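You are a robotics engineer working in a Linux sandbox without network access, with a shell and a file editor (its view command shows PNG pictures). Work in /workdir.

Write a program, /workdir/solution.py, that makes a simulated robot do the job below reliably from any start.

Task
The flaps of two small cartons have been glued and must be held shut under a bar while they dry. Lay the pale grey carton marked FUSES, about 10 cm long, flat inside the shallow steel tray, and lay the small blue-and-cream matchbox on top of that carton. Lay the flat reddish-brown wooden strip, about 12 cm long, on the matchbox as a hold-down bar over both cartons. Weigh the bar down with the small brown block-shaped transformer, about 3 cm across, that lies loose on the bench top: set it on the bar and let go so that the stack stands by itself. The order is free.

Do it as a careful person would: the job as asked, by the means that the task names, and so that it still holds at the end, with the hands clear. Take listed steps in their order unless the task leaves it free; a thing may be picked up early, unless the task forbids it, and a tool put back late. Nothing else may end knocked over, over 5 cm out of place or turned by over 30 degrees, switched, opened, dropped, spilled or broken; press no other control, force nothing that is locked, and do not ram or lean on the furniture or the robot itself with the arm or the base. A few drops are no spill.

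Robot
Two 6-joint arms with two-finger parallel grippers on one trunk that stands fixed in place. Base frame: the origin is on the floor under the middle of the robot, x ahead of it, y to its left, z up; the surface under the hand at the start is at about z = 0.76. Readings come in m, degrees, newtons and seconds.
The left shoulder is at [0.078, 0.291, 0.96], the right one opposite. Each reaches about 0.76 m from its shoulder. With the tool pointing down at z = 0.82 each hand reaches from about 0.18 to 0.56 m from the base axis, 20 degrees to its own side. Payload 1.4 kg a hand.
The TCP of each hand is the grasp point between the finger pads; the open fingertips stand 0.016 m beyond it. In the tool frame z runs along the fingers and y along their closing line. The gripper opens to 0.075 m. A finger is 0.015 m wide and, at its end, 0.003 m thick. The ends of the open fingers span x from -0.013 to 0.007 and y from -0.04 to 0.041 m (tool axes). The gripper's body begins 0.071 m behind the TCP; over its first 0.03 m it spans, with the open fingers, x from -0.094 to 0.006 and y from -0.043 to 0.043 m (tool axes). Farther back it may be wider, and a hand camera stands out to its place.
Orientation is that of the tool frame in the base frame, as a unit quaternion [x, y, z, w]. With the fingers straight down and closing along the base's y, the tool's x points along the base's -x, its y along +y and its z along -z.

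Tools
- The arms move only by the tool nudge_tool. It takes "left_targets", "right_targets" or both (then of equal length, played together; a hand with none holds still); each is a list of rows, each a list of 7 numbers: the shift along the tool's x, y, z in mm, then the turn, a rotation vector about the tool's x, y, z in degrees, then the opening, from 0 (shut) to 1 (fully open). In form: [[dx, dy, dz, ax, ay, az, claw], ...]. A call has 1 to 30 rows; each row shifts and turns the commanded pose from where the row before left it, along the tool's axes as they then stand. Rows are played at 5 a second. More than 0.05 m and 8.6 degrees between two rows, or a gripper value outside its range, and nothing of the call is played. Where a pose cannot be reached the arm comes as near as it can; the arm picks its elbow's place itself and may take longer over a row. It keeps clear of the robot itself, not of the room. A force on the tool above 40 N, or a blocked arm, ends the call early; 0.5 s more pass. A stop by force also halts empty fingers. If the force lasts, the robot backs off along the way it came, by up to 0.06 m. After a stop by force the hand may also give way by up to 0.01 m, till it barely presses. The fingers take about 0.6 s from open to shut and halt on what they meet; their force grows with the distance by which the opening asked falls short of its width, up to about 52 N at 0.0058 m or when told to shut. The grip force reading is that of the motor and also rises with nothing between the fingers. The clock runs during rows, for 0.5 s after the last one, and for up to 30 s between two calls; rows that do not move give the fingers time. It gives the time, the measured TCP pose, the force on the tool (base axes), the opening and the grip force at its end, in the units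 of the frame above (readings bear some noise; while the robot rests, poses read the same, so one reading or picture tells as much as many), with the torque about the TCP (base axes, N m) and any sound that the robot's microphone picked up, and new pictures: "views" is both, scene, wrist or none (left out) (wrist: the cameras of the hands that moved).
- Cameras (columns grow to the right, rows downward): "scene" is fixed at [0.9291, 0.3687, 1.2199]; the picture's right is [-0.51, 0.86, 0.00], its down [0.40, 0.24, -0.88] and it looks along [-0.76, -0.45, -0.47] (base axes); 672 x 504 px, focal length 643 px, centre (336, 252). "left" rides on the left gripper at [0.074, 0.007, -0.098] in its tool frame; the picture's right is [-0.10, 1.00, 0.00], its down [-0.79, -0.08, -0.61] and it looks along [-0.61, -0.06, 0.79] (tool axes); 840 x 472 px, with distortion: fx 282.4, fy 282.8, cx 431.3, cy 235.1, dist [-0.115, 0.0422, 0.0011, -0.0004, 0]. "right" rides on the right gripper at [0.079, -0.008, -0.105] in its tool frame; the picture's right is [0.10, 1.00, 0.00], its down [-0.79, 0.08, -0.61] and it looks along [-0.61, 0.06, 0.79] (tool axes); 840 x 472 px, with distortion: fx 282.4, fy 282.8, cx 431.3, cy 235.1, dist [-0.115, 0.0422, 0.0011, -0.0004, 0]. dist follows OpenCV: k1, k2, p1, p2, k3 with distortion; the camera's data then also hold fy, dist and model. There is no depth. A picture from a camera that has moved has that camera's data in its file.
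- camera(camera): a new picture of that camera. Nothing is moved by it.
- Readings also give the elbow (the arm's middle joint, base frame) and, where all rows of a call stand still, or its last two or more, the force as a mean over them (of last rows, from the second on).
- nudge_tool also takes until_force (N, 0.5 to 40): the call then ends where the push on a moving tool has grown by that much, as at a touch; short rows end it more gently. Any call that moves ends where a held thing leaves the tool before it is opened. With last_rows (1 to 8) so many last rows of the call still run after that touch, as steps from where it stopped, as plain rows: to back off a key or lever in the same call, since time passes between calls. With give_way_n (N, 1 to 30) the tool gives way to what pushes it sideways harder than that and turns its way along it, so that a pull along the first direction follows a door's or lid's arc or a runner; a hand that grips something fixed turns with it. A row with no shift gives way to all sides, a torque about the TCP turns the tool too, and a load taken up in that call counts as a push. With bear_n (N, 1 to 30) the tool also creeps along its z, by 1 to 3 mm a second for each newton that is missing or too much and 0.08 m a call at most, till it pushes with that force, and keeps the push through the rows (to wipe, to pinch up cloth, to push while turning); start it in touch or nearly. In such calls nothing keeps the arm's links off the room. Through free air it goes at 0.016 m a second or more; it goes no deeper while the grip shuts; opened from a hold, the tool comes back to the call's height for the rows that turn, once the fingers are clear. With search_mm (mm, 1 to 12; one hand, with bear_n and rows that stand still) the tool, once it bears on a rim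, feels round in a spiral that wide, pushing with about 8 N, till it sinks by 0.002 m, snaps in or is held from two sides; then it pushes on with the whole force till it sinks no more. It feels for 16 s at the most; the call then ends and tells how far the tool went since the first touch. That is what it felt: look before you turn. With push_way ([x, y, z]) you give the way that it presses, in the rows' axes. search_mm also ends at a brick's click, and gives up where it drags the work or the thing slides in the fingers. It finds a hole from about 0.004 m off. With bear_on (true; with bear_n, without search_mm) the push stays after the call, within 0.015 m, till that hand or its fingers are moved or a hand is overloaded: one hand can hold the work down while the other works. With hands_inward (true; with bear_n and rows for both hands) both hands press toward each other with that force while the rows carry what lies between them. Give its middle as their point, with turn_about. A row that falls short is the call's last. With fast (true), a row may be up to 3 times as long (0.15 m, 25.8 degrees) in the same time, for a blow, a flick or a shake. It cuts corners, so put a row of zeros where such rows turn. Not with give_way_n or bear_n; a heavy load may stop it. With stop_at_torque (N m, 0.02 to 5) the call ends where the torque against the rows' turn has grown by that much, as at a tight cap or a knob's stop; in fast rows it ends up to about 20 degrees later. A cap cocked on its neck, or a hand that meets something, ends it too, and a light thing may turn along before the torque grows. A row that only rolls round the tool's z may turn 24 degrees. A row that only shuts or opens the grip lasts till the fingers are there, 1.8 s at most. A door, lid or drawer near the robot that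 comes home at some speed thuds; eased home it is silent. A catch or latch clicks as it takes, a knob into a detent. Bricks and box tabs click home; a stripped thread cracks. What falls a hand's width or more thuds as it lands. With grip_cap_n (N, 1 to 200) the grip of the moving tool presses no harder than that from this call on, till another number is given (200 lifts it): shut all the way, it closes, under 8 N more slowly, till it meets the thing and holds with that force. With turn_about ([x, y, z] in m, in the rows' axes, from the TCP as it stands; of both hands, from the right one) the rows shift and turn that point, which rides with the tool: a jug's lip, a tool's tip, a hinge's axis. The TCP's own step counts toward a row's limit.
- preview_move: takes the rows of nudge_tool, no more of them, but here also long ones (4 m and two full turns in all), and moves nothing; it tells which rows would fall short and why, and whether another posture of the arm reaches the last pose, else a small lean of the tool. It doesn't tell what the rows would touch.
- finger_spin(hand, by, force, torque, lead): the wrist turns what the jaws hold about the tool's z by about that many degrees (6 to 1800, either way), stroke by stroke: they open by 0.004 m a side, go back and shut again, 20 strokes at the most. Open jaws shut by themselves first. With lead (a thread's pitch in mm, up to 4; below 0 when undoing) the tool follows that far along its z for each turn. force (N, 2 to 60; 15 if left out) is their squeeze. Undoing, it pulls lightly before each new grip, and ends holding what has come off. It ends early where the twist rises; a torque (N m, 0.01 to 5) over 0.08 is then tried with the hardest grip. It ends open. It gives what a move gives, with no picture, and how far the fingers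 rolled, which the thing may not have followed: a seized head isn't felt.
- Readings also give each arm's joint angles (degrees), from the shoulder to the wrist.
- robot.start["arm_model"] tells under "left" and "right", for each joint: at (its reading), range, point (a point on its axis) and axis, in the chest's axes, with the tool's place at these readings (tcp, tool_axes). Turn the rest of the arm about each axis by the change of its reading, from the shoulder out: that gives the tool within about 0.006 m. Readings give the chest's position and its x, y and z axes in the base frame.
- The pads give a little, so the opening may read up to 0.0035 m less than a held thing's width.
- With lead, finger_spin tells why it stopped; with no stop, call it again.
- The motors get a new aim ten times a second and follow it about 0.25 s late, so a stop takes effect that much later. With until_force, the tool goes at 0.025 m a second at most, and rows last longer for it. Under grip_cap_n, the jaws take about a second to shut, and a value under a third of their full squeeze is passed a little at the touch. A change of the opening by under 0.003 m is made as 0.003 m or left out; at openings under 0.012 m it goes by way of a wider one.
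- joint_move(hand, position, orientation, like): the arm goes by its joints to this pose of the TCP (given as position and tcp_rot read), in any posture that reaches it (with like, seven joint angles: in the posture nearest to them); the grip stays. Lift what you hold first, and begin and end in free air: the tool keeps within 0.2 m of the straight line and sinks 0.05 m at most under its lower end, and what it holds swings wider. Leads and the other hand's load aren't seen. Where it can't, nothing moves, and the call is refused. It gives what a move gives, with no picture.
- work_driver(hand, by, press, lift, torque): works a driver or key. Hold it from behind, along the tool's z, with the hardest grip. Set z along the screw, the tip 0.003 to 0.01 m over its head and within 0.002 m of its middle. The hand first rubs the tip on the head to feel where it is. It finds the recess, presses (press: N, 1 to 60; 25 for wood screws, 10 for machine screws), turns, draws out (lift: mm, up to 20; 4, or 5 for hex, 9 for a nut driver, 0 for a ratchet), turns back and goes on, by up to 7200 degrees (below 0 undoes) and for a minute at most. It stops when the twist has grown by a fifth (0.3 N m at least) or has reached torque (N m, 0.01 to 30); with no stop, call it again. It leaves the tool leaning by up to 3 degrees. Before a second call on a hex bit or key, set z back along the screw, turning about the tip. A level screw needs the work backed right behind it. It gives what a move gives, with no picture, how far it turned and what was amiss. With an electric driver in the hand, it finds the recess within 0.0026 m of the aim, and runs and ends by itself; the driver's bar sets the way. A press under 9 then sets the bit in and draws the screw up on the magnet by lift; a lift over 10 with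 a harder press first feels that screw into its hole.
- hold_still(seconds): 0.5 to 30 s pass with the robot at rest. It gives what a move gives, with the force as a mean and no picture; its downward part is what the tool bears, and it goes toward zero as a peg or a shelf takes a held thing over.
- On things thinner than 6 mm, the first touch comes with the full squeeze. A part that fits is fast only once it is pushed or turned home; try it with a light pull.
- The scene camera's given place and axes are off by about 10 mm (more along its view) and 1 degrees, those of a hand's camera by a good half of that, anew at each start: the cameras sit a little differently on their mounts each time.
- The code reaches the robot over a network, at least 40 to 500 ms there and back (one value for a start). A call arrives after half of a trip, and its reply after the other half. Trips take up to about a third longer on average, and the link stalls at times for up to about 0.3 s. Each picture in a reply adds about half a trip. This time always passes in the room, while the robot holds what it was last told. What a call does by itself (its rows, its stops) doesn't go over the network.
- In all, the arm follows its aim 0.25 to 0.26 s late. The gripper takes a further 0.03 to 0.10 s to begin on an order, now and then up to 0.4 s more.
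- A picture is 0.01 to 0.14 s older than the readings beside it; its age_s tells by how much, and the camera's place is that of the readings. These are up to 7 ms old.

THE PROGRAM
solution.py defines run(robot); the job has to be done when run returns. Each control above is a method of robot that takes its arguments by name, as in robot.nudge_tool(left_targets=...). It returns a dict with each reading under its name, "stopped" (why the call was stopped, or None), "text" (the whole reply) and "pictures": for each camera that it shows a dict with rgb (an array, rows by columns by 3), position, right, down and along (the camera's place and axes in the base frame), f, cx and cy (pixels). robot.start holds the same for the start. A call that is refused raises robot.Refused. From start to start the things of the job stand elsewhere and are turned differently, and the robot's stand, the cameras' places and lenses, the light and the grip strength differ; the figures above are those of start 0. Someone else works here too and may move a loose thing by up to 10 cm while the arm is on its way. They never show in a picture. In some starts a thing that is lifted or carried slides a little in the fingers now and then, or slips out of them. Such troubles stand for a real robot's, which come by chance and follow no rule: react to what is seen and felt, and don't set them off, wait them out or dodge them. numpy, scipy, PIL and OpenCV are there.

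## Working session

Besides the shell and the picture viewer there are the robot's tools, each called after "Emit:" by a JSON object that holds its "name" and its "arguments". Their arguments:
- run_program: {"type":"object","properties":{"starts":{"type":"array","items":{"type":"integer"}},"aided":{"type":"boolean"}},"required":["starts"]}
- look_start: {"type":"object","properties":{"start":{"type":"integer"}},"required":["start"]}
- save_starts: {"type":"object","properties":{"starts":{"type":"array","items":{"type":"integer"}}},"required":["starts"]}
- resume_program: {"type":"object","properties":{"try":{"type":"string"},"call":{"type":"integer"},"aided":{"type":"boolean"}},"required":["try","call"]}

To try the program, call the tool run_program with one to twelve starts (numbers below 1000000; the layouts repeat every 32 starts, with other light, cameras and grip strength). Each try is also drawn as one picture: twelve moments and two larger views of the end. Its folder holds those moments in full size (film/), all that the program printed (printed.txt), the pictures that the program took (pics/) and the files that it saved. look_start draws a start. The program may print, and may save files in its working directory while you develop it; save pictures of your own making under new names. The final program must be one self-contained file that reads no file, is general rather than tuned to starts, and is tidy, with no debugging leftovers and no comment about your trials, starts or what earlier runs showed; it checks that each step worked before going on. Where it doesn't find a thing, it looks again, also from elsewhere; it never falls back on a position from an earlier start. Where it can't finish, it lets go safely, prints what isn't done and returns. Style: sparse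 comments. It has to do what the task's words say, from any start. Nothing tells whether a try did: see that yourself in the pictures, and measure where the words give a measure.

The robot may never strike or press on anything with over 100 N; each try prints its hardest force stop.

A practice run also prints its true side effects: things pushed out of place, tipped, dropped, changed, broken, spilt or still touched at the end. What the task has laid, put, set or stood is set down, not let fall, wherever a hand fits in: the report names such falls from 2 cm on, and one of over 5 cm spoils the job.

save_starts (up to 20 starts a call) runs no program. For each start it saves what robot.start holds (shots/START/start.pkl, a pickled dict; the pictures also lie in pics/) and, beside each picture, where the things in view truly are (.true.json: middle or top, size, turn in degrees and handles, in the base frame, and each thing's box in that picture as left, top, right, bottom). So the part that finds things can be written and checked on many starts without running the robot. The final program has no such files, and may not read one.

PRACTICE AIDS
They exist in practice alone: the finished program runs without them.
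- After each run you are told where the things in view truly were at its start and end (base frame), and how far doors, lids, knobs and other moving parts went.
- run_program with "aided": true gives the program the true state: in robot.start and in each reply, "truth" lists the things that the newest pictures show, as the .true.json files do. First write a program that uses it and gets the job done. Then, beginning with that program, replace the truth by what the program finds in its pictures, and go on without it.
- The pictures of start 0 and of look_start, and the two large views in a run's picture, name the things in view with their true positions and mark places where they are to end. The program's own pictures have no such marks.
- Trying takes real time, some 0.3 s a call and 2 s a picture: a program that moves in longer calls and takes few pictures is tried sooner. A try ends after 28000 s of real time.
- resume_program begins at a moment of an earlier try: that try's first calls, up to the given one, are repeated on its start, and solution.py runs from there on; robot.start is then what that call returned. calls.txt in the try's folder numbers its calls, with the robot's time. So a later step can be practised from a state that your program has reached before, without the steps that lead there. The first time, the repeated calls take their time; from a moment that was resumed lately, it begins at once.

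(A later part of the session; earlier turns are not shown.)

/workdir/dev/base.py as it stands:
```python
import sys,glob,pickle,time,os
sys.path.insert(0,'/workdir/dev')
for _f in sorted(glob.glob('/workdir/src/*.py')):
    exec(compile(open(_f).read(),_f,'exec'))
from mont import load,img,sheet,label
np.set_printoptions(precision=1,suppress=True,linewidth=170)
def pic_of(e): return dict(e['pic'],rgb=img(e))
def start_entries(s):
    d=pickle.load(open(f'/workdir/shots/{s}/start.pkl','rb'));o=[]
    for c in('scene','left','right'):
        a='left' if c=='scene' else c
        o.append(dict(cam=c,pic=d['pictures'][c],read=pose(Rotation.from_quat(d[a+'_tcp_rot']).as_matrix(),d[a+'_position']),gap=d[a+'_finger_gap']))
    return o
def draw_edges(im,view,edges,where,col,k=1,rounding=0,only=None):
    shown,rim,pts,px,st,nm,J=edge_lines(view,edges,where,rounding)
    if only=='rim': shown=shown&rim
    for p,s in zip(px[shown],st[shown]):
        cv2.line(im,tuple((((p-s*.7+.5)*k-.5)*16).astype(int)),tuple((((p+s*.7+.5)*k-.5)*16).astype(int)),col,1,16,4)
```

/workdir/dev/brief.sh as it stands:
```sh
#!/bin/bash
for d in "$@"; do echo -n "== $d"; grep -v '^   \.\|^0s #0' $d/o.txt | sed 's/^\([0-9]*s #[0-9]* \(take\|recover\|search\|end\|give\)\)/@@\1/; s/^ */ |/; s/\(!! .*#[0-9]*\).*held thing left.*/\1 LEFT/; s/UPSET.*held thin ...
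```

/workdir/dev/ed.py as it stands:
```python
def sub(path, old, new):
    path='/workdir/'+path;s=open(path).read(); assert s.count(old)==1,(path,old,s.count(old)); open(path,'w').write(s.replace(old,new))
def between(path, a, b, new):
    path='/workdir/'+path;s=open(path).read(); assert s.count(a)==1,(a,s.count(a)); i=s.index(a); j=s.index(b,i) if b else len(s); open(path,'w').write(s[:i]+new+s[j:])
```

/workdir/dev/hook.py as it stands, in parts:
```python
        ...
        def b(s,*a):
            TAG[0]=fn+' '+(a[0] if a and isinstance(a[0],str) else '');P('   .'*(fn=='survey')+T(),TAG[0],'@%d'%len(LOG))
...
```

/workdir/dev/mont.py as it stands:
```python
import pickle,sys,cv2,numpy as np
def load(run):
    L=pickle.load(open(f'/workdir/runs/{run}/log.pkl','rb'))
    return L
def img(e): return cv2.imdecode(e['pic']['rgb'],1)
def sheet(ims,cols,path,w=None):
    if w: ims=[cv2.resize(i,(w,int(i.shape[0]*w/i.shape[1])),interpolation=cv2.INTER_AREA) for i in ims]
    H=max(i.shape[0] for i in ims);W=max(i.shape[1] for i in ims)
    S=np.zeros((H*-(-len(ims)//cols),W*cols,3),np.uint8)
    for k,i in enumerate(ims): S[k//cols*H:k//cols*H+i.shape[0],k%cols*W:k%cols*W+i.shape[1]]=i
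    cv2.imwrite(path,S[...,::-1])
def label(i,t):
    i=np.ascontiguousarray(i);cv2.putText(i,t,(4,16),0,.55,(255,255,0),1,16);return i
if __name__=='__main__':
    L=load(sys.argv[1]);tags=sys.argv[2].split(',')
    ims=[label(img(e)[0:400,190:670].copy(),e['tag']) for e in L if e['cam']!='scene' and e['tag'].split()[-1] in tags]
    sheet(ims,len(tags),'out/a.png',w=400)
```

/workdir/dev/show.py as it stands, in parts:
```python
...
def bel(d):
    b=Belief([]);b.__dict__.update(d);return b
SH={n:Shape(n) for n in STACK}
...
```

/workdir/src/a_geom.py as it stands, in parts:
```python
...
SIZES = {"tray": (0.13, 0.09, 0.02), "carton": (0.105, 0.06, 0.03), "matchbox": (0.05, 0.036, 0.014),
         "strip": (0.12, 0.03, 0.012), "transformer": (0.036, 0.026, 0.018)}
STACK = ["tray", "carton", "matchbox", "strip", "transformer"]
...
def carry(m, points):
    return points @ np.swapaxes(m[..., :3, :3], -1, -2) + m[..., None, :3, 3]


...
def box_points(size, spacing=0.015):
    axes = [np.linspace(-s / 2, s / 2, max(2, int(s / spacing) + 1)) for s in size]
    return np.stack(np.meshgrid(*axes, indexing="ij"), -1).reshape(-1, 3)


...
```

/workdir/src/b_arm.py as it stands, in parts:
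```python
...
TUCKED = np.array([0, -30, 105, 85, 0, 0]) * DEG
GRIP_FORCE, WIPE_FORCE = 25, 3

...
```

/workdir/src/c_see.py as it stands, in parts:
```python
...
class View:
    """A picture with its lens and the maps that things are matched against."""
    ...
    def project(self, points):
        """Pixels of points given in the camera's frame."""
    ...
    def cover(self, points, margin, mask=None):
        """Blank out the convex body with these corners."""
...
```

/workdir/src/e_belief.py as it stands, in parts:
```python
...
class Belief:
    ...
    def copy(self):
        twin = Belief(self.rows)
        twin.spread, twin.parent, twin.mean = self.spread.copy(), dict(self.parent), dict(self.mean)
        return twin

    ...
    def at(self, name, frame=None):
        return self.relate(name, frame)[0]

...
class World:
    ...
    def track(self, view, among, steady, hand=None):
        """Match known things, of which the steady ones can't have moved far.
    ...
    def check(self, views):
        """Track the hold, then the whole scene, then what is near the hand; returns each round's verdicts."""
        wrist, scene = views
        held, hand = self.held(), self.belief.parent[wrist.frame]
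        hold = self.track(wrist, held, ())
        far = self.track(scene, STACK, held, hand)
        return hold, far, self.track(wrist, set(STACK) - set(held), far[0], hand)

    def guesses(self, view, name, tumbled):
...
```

```bash
cd /workdir; sed -i 's/ |plan/ |plan/' dev/brief.sh; ./dev/brief.sh runs/015_* | sed 's/ |placed True/ |ok/g; s/ rel \[[^]]*\] true/ t/g'; python - <<'EOF'
import sys;sys.path.insert(0,'/workdir/dev')
from base import *
for r in ('015_start9','015_start6','015_start8'):
    L=load(r);last={};o=r
    for i,e in enumerate(L[::2]):
        for n,(T,t) in e['T'].items():
            if n in last and np.linalg.norm((T-last[n])[:2,3])>.004 and e['belief']['parent'].get(n) not in('left','right'): o+=' |%d %s %s %s'%(2*i,e['tag'].split()[2],n[:5],((T-last[n])[:2,3]*1e3).round().astype(int))
            last[n]=T
    print(o)
EOF
```

```text
== runs/015_start6
#5 take carton @2 |#5 drag carton @2
#10 take carton @4 |#10 drag carton @4 |low [1 0 2] |wiped [124 -45 0] right [415 -119 778] lean 7 [-10.1, -0.4, 5.2]
#26 recover  @10 |seek carton True [283 -69 775] up [0. 0. 1.] on None best 2.35 2.35 2.33 2.33 true [280 -69 775] 0
#32 take carton @12 |plan left lean -10 w 0.06 gap 0.075 cost 2.5 |low [0 0 1] |#59 put carton @22 |!! #60 LEFT |
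#60 recover  @22 |UPSET #60 the carton slipped out |seek carton True [402 -20 789] up [ 0. -0.  1.] on matchbox best 2.29 2.28 2.28 2.28 true [400 -17 789] 0 |seek matchbox False best 1.98 1.49 1.38 1.35 true [390 -3 767] 0 |seek matchbox False best 1.75 1.73 1.55 1.52 true [390 -3 767] 0
#66 take carton @24 |plan left lean -15 w 0.06 gap 0.075 cost 1.8 |low [0 0 0] |#87 put carton @32 |low [1 1 0] t [3 0 9] |ok t [3 1 9] twist -1
#115 take matchbox @42 |#115 drag matchbox @42 |low [-1 1 2] |wiped [34 -48 0] right [421 -40 792] lean -16 [-1.4, 2.5, 4.9]
#136 recover  @50
#142 take matchbox @52 |plan left lean -20 w 0.036 gap 0.058 cost 1.6 |low [-1 1 1] |#165 put matchbox @60 |low [0 0 -1] t [0 2 22] |ok t [0 2 22] twist 0
#188 take strip @68 |#188 drag strip @68 |low [2 1 3] |wiped [97 37 0] left [594 202 787] lean -32 [-6.9, -0.1, 4.6]
#208 recover  @76
#214 take strip @78 |plan left lean -25 w 0.03 gap 0.052 cost 2.2 |low [-1 1 -1] |#239 put strip @88 |low [1 1 0] t [2 2 13] |ok t [2 2 13] twist -1
#266 take transformer @98 |#266 drag transformer @98 |low [0 0 5] |wiped [-44 25 0] left [589 108 791] lean -42 [5.3, -3.9, 6.4]
#283 recover  @104
#289 take transformer @106 |plan left lean -25 w 0.026 gap 0.048 cost 2.1 |low [-1 2 1] |#310 put transformer @114 |low [0 2 -2] t [-2 4 17] |ok t [-2 4 15] twist 2
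#341 end
== runs/015_start8
#5 take carton @2 |#5 drag carton @2
#10 take carton @4 |#10 drag carton @4 |low [-1 0 -1] |wiped [-57 -90 0] right [364 -196 776] lean -4 [1.8, 7.0, 7.7]
#26 recover  @10
#32 take carton @12 |plan right lean -40 w 0.06 gap 0.075 cost 4.2 |low [-1 0 -1] |#58 put carton @22 |low [2 2 1] t [3 3 9] |ok t [2 3 9] twist 0
#86 take matchbox @32 |#86 drag matchbox @32 |UPSET #91 things have moved since the step was planned
#91 recover  @34
#97 take matchbox @36 |#97 drag matchbox @36 |low [0 1 2] |wiped [46 -14 0] right [425 -69 791] lean -15 [-7.5, -3.2, 6.1]
#118 recover  @44
#124 take matchbox @46 |plan left lean -40 w 0.05 gap 0.072 cost 4.4 |low [0 0 0] |#150 put matchbox @56 |low [0 0 0] t [-1 1 22] |ok t [-1 1 22] twist -0
#172 take strip @64 |#172 drag strip @64 |low [1 0 1] |wiped [-62 -69 0] left [389 -55 788] lean -17 [-3.3, 6.8, 5.3]
#193 recover  @72
#199 take strip @74 |plan right lean -40 w 0.03 gap 0.052 cost 3.9 |low [0 1 0] |#225 put strip @84 |low [1 1 3] t [1 2 16] |ok t [-1 1 13] twist 0
#255 take transformer @96 |#255 drag transformer @96 |low [1 -1 3] |wiped [-78 -32 0] left [598 104 790] lean -40 [6.1, 0.2, 5.7]
#272 recover  @102
#278 take strip @104 |plan right lean -40 w 0.03 gap 0.052 cost 3.9 |UPSET #284 things have moved since the step was planned
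#284 recover  @106
#289 take transformer @108 |plan left lean -35 w 0.026 gap 0.048 cost 3.4 |low [-4 0 0] |#311 put transformer @116 |low [-1 1 -5] t [-12 8 16] |seek transformer True [468 38 769] up [-0. -0.  1.] on None best 2.00 1.93 1.86 1.86 true [472 31 769] 0 |placed False t [-102 33 -45] twist 2
#340 take transformer @128 |plan left lean -35 w 0.036 gap 0.058 cost 3.6 |low [0 0 2] |#365 put transformer @138 |low [3 0 0] t [2 1 15] |ok t [0 2 15] twist -1
#396 end
== runs/015_start9
#5 take carton @2 |#5 drag carton @2
#10 take carton @4 |#10 drag carton @4 |low [0 0 2] |wiped [26 -103 0] right [360 -260 778] lean 18 [-5.8, 3.2, 4.8]
#26 recover  @10
#32 take carton @12 |plan right lean 15 w 0.06 gap 0.075 cost 1.1 |low [1 1 1] |#54 put carton @20 |UPSET #81 the hand did not come down where it should
#81 recover  @32 |#86 put carton @34 |UPSET #107 the hand did not come down where it should
#107 recover  @42 |#112 put carton @44 |low [2 4 10] t [2 -1 10] |ok t [2 0 9] twist 0
#136 take matchbox @52 |#136 drag matchbox @52 |low [-1 0 1] |wiped [63 31 0] right [290 -85 790] lean 2 [-3.1, -1.7, 4.8]
#157 recover  @60
#163 take matchbox @62 |plan right lean 15 w 0.036 gap 0.058 cost 0.7 |low [-1 0 1] |#184 put matchbox @70 |low [-1 0 -1] t [-1 0 22] |ok t [-1 0 22] twist 0
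#205 take strip @78 |#205 drag strip @78 |low [-2 0 0] |wiped [-2 -116 0] right [407 -106 782] lean -20 [0.2, 0.8, 2.5]
#221 recover  @84
#227 take strip @86 |plan right lean -20 w 0.03 gap 0.052 cost 1.5 |low [-1 -1 0] |#248 put strip @94 |low [1 0 1] t [0 0 13] |ok t [3 0 13] twist -1
#270 take transformer @102 |#270 drag transformer @102 |low [-2 1 3] |wiped [-51 -35 0] left [537 17 807] lean -41 [5.8, -0.3, 6.5]
#288 recover  @108
#294 take transformer @110 |plan left lean -40 w 0.026 gap 0.048 cost 4.0 |low [-1 2 0] |#315 put transformer @118 |low [2 0 0] t [1 2 15] |ok t [1 2 15] twist 31
#346 end
015_start9 |60 recover match [28 19] |84 recover strip [ -8 -48] |108 recover carto [ 0 -4] |108 recover tray [ 0 -4] |108 recover match [ 0 -4] |108 recover strip [ 0 -4] |108 recover trans [-48 -49]
015_start6 |22 recover carto [123  45] |50 recover match [ 33 -35] |76 recover strip [98 13] |102 drag trans [ 4 -1] |104 recover trans [-29  39]
015_start8 |32 drag match [ 79 -35] |44 recover match [ 55 -23] |72 recover strip [-60 -83] |102 recover carto [-24 -29] |102 recover tray [-23 -31] |102 recover match [-25 -30] |102 recover strip [-24 -30] |102 recover trans [-69 -44] |126 survey trans [-90  25]
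```

```bash
cd /workdir/dev; export OMP_NUM_THREADS=1 OPENBLAS_NUM_THREADS=1; sed -n '/#54 put carton/,/#86 put/p' ../runs/015_start9/o.txt | cut -c1-150; python show.py 015_start9 20,26,28,21,27,29 1.5 b tray
```

```text
104s #54 put carton @20
   . 20 r  carto+ 2.48/2.48 v0.8
   . 21 s  tray+ 2.29/2.30 v0.8 carto+ 2.21/2.21 v0.5 match+ 2.20/2.20 v1.0 trans+ 2.10/2.08 v1.0
   . 20 r  tray? 1.74 v0.2 strip+ 2.07/2.09 v0.7 trans+ 1.50/1.53 v0.4 match+ 2.00/2.03 v0.5
   .  holds [-4 0 16] lean 15.3 gap 0.0596
   . 22 r  carto+ 2.65/2.66 v0.7
   . 23 s  tray+ 1.78/1.87 v0.6 carto+ 2.08/2.08 v0.5 match+ 2.22/2.22 v1.0 trans+ 2.06/2.14 v1.0
   . 22 r  tray+ 1.27/1.30 v0.4 strip+ 1.90/1.92 v0.5
   .  holds [-4 0 17] lean 14.7 gap 0.0596
   . 24 r  carto+ 2.65/2.65 v0.7
   . 25 s  tray+ 1.68/1.83 v0.6 carto+ 2.09/2.10 v0.5 match+ 2.22/2.22 v1.0 trans+ 2.10/2.14 v1.0
   . 24 r  tray+ 1.43/1.43 v0.4 strip+ 1.84/1.82 v0.5
   .  holds [-4 0 17] lean 14.7 gap 0.0596
   . 26 r  carto+ 2.50/2.50 v0.7
   . 27 s  tray+ 2.11/2.08 v0.6 carto+ 1.97/2.02 v0.5 match+ 2.17/2.22 v1.0 trans+ 2.05/2.12 v1.0
   . 26 r  tray+ 1.64/1.64 v0.3 strip+ 1.94/1.99 v0.5
   .  holds [-4 0 17] lean 14.5 gap 0.0596
   . 28 r  carto+ 2.51/2.51 v0.7
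   . 29 s  tray+ 2.00/2.21 v0.6 carto+ 1.44/1.50 v0.6 match+ 2.19/2.23 v1.0 trans+ 2.07/2.18 v1.0
   . 28 r  tray+ 1.25/1.25 v0.6 strip+ 1.82/1.92 v0.4
   .  holds [-4 0 17] lean 14.0 gap 0.0596
   .lined [-1 -2 -5] [ 0.5 -1.5 -0.2] E [ 8.4 -8.1 -6.  -0.7 -7.9 -4.2] rel [-1 -2 30] true [-1 -6 21]
   .down 154s #78 False [1 1 14]
   . 30 r  carto+ 2.57/2.58 v0.7
   . 31 s  tray+ 1.22/1.20/1.51 v0.6 carto+ 1.26/1.47 v0.4 match+ 2.11/2.22 v1.0 trans+ 2.02/2.18 v1.0
   . 30 r  tray+ 1.56/1.55 v0.4 strip+ 1.74/1.80 v0.4
   .  holds [-4 0 17] lean 15.2 gap 0.0596
   UPSET 155s #81 the hand did not come down where it should
155s #81 recover  @32
   . 32 r  carto+ 2.48/2.49 v0.7
   . 33 s  tray+ 2.13/2.35 v0.6 carto+ 1.67/1.88 v0.5 match+ 2.10/2.24 v1.0 trans+ 2.17/2.16 v1.0
   . 32 r  tray+ 1.51/1.52 v0.4 strip+ 1.83/1.79 v0.6 match? 1.65 v0.2
163s #86 put carton @34
```

View /workdir/out/a.png

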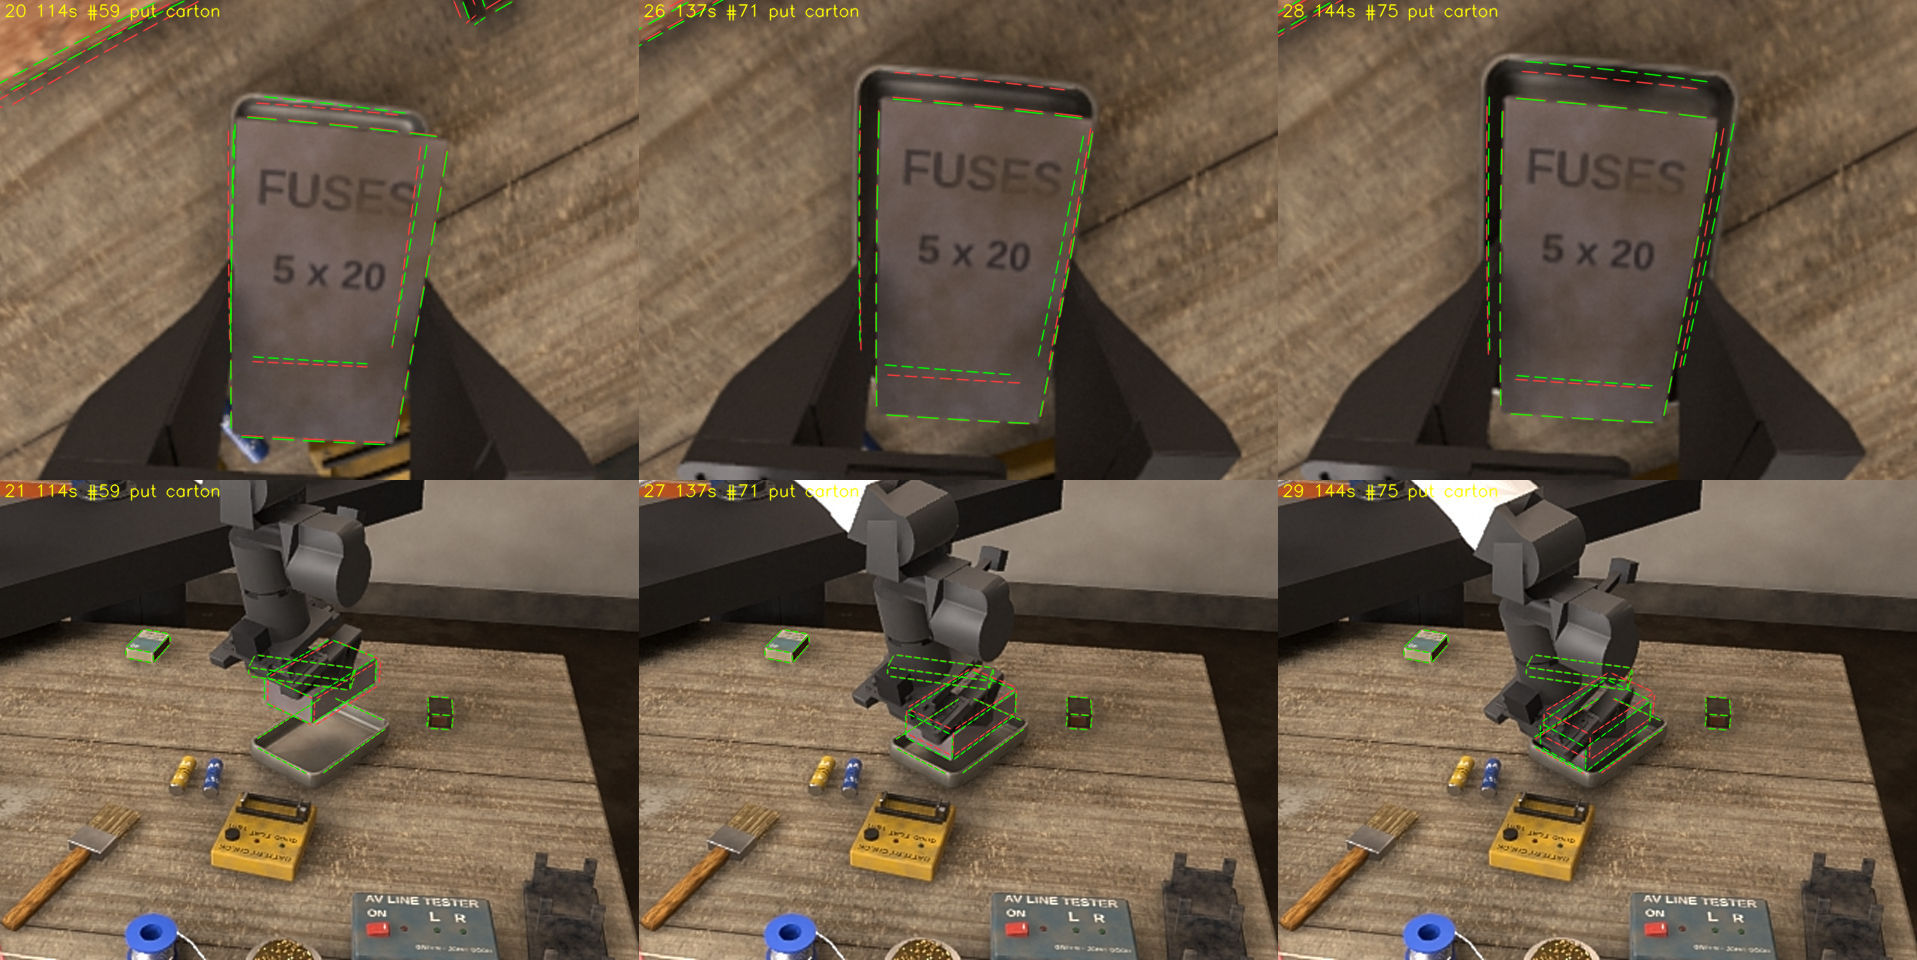

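```bash
cd /workdir/dev; export OMP_NUM_THREADS=1 OPENBLAS_NUM_THREADS=1; PYTHONPATH=. python - <<'EOF'
from ed import *
sub('src/e_belief.py','''        return hold, far, self.track(wrist, set(STACK) - set(held), far[0], hand)
''','''        for name in held:
            wrist.cover(carry(self.belief.at(name, wrist.frame), box_points(SIZES[name], 1)), 3)
        return hold, far, self.track(wrist, set(STACK) - set(held), far[0], None if far[0] & set(held) else hand)
''')
sub('src/b_arm.py','WIPE_FORCE = 25, 3','WIPE_FORCE = 25, 7')
EOF
sed -n '/#311 put transformer/,/#340/p' ../runs/015_start8/o.txt | cut -c1-170;  python show.py 015_start8 104,106,120,105,107,121 2.5 b tray; (time python t_hold.py 015_start{6,8,9} 014_start{6,11,14} 010_start{1,4}) 2>&1 | grep -v '^$\|user\|sys'
```

```text
514s #311 put transformer @116
   . 116 l  trans+ 1.97/1.90 v0.7
   . 117 s  tray+ 1.35/1.76 v0.6 carto+ 1.90/1.94 v0.4 strip+ 2.19/2.20 v0.9 match+ 2.66/2.71 v0.3 trans+ 1.56/1.62 v0.5
   . 116 l  tray+ 1.56/1.60 v0.5 carto+ 1.74/1.77 v0.5 strip+ 1.96/1.96 v1.0 match+ 2.51/2.55 v0.6
   .  holds [-2 0 15] lean -35.5 gap 0.0256
   . 118 l  trans+ 1.92/1.56 v0.7
   . 119 s  tray+ 1.80/1.74 v0.6 carto+ 1.84/1.91 v0.4 strip+ 2.10/2.09 v0.8 match+ 2.49/2.70 v0.3 trans+ 1.50/1.57 v0.5
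   . 118 l  tray+ 1.72/1.73 v0.6 carto? 1.22/1.27 v0.5 strip+ 1.84/1.85 v0.9 match+ 2.51/2.56 v0.4
   .  holds [-1 0 14] lean -35.2 gap 0.0256
   . 120 l  trans+ 1.83/2.12 v0.7
   . 121 s  tray+ 1.93/1.80 v0.6 carto+ 1.79/1.88 v0.4 strip+ 2.19/2.17 v0.6 match+ 2.65/2.68 v0.3 trans? 1.20/1.36 v0.5
   . 120 l  tray+ 1.74/1.75 v0.6 carto+ 1.62/1.64 v0.5 strip+ 2.00/2.00 v0.9 match+ 2.55/2.58 v0.4
   .  holds [-6 0 23] lean -30.2 gap 0.0256
   . 122 l  trans+ 2.14/2.15 v0.7
   . 123 s  tray+ 1.94/1.83 v0.6 carto+ 1.81/1.91 v0.4 strip+ 2.13/2.12 v0.8 match+ 2.64/2.72 v0.3 trans? 1.01/1.15 v0.5
   . 122 l  tray+ 1.79/1.79 v0.6 carto+ 1.49/1.48 v0.5 strip+ 1.80/1.80 v0.9 match+ 2.38/2.40 v0.3
   .  holds [-6 0 24] lean -31.3 gap 0.0256
   .lined [1 -1 -3] [-0.1  1.5  0.1] E [ 2.7  2.8 -5.4 -0.6 -0.5 -1. ] rel [1 -1 23] true [-10 7 29]
   .down 547s #330 True [0 1 -2]
   . 124 l  trans+ 1.84/1.84 v0.7
   . 125 s  tray+ 2.05/2.02 v0.6 carto+ 1.85/1.96 v0.4 strip+ 2.10/2.09 v0.7 match+ 2.49/2.41 v0.3 trans? 0.78/1.16 v0.3
   . 124 l  tray+ 1.89/1.88 v0.6 carto+ 1.55/1.55 v0.5 strip+ 1.93/1.93 v0.7 match+ 2.36/2.39 v0.4
   .  holds [-6 0 24] lean -30.5 gap 0.0252
   low [-1 1 -5] rel [-1 1 10] true [-12 8 16]
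   .555s #336 survey  @126
   . 127 s  tray+ 2.01/2.05 v0.6 carto+ 1.90/1.99 v0.4 strip+ 2.13/2.13 v0.7 match+ 2.67/2.67 v0.3 trans- 0.48/0.58/1.03 v0.9
   . 126 l  tray+ 1.62/1.53 v0.5 carto+ 1.43/1.45 v0.4 strip+ 2.11/2.11 v0.4 match+ 2.34/2.36 v0.3 trans- 0.33/0.58/0.98 v1.0
   seek transformer True [468 38 769] up [-0. -0.  1.] on None best 2.00 1.93 1.86 1.86 true [472 31 769] 0
   placed False rel [-102 33 -46] true [-102 33 -45] twist 2
558s #340 take transformer @128
015_start6 trans:120 e5(5)
015_start8 trans:116 e6(8)  trans:122 e13(14)  trans:124 e14(14) trans:138 e5(5)  trans:140 e12(2)  trans:142 e12(3) 
015_start9
014_start6
014_start11 carto:14 e8(4) 
014_start14
010_start1 strip:58 e4(4) trans:78 e5(8) 
010_start4 strip:72 e5(2)  strip:74 e15(2) 
[[ 1.5  2.1  3.5 12.1]
 [ 1.8  3.1  6.5  9.1]] [21.2 27.2]
real	2m55.531s
```

View /workdir/out/a.png

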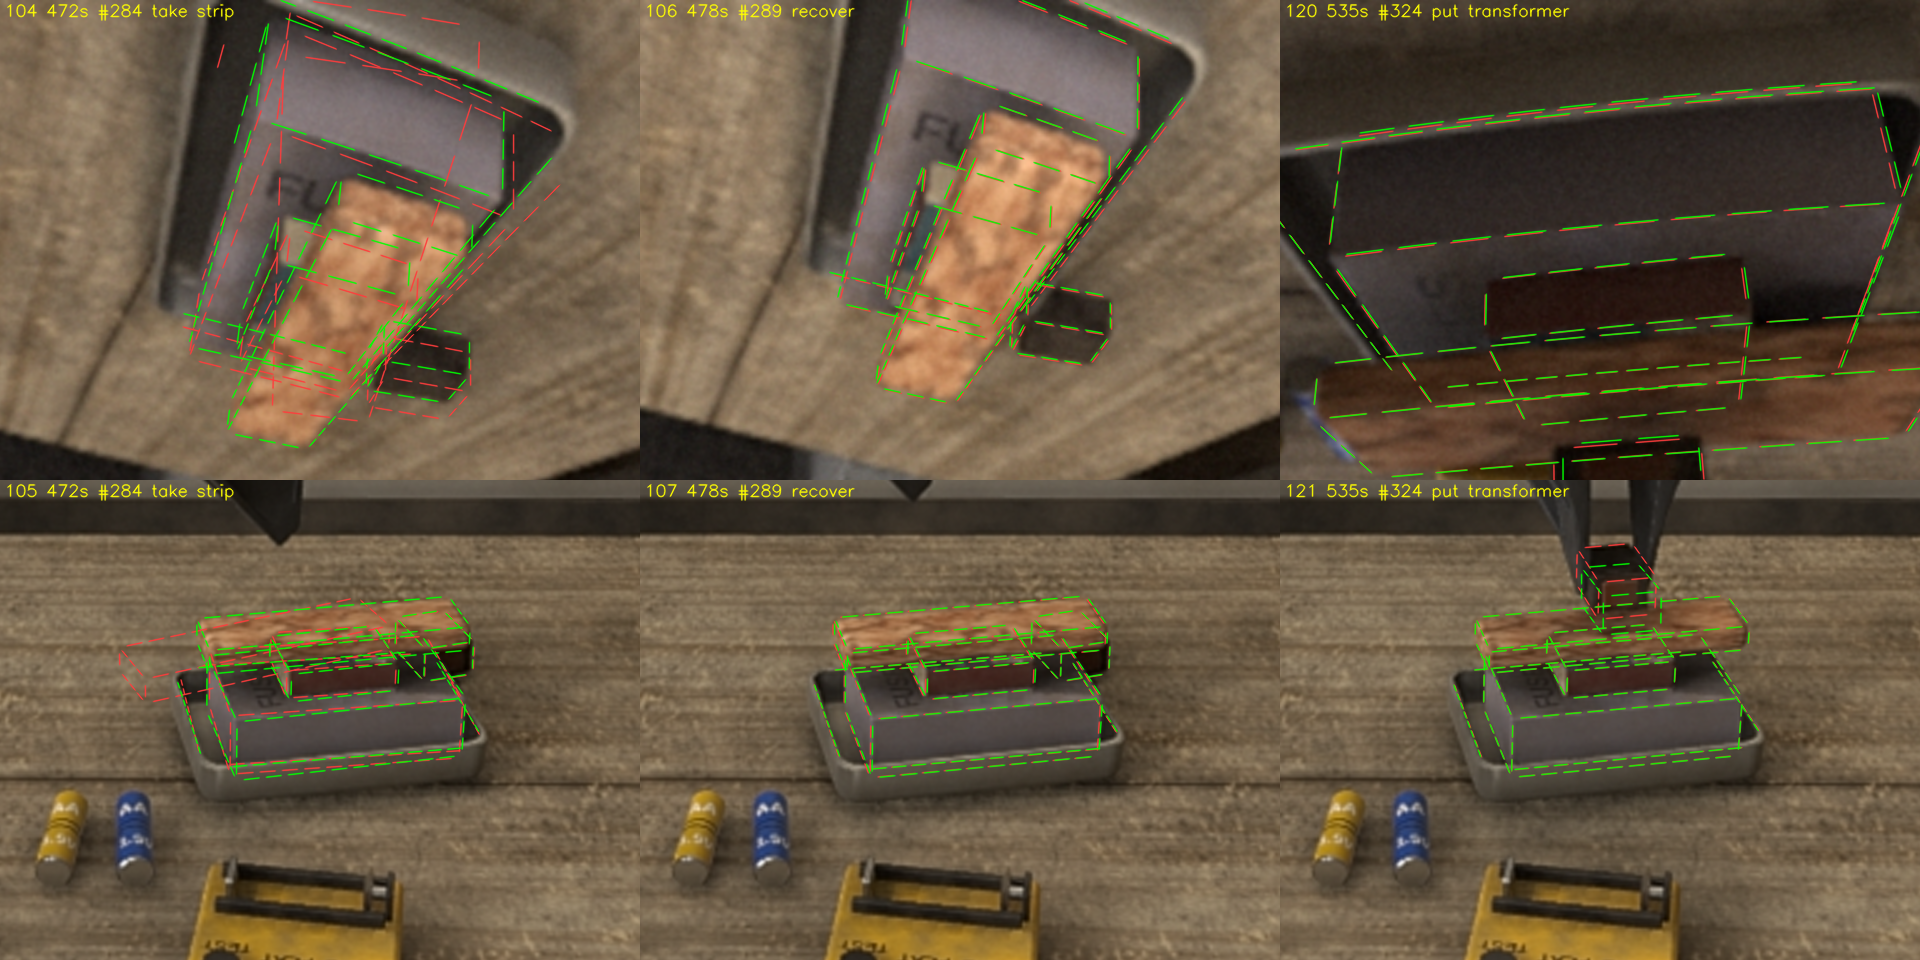

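```bash
cd /workdir/dev; export OMP_NUM_THREADS=1 OPENBLAS_NUM_THREADS=1; cat > /tmp/a.py <<'EOF'
import sys;sys.path.insert(0,'/workdir/dev')
from show import *
L=load(sys.argv[1]);n=sys.argv[3];ims=[];k=5
for i in map(int,sys.argv[2].split(',')):
    e=L[i];v=View(pic_of(e));cam=e['cam']+' camera';A=bel(e['after']);B=bel(e['belief']);c=v.project(A.at(n,cam)[:3,3]).astype(int)
    im=(255*(img(e)/255.)**.5).astype(np.uint8);im=cv2.resize(im,None,fx=k,fy=k,interpolation=cv2.INTER_CUBIC)
    for b,col in((B,(255,60,60)),(A,(0,255,0))): draw_edges(im,v,SH[n].fine,b.at(n,cam),col,k)
    ims.append(label(im[(c[1]-45)*k:(c[1]+45)*k,(c[0]-48)*k:(c[0]+48)*k].copy(),str(i)))
sheet(ims,4,'/workdir/out/a.png')
EOF
cp /tmp/a.py zoom.py; python zoom.py 015_start8 112,114,118,120,134,136,138,140 transformer
```

```text
(no output)
```

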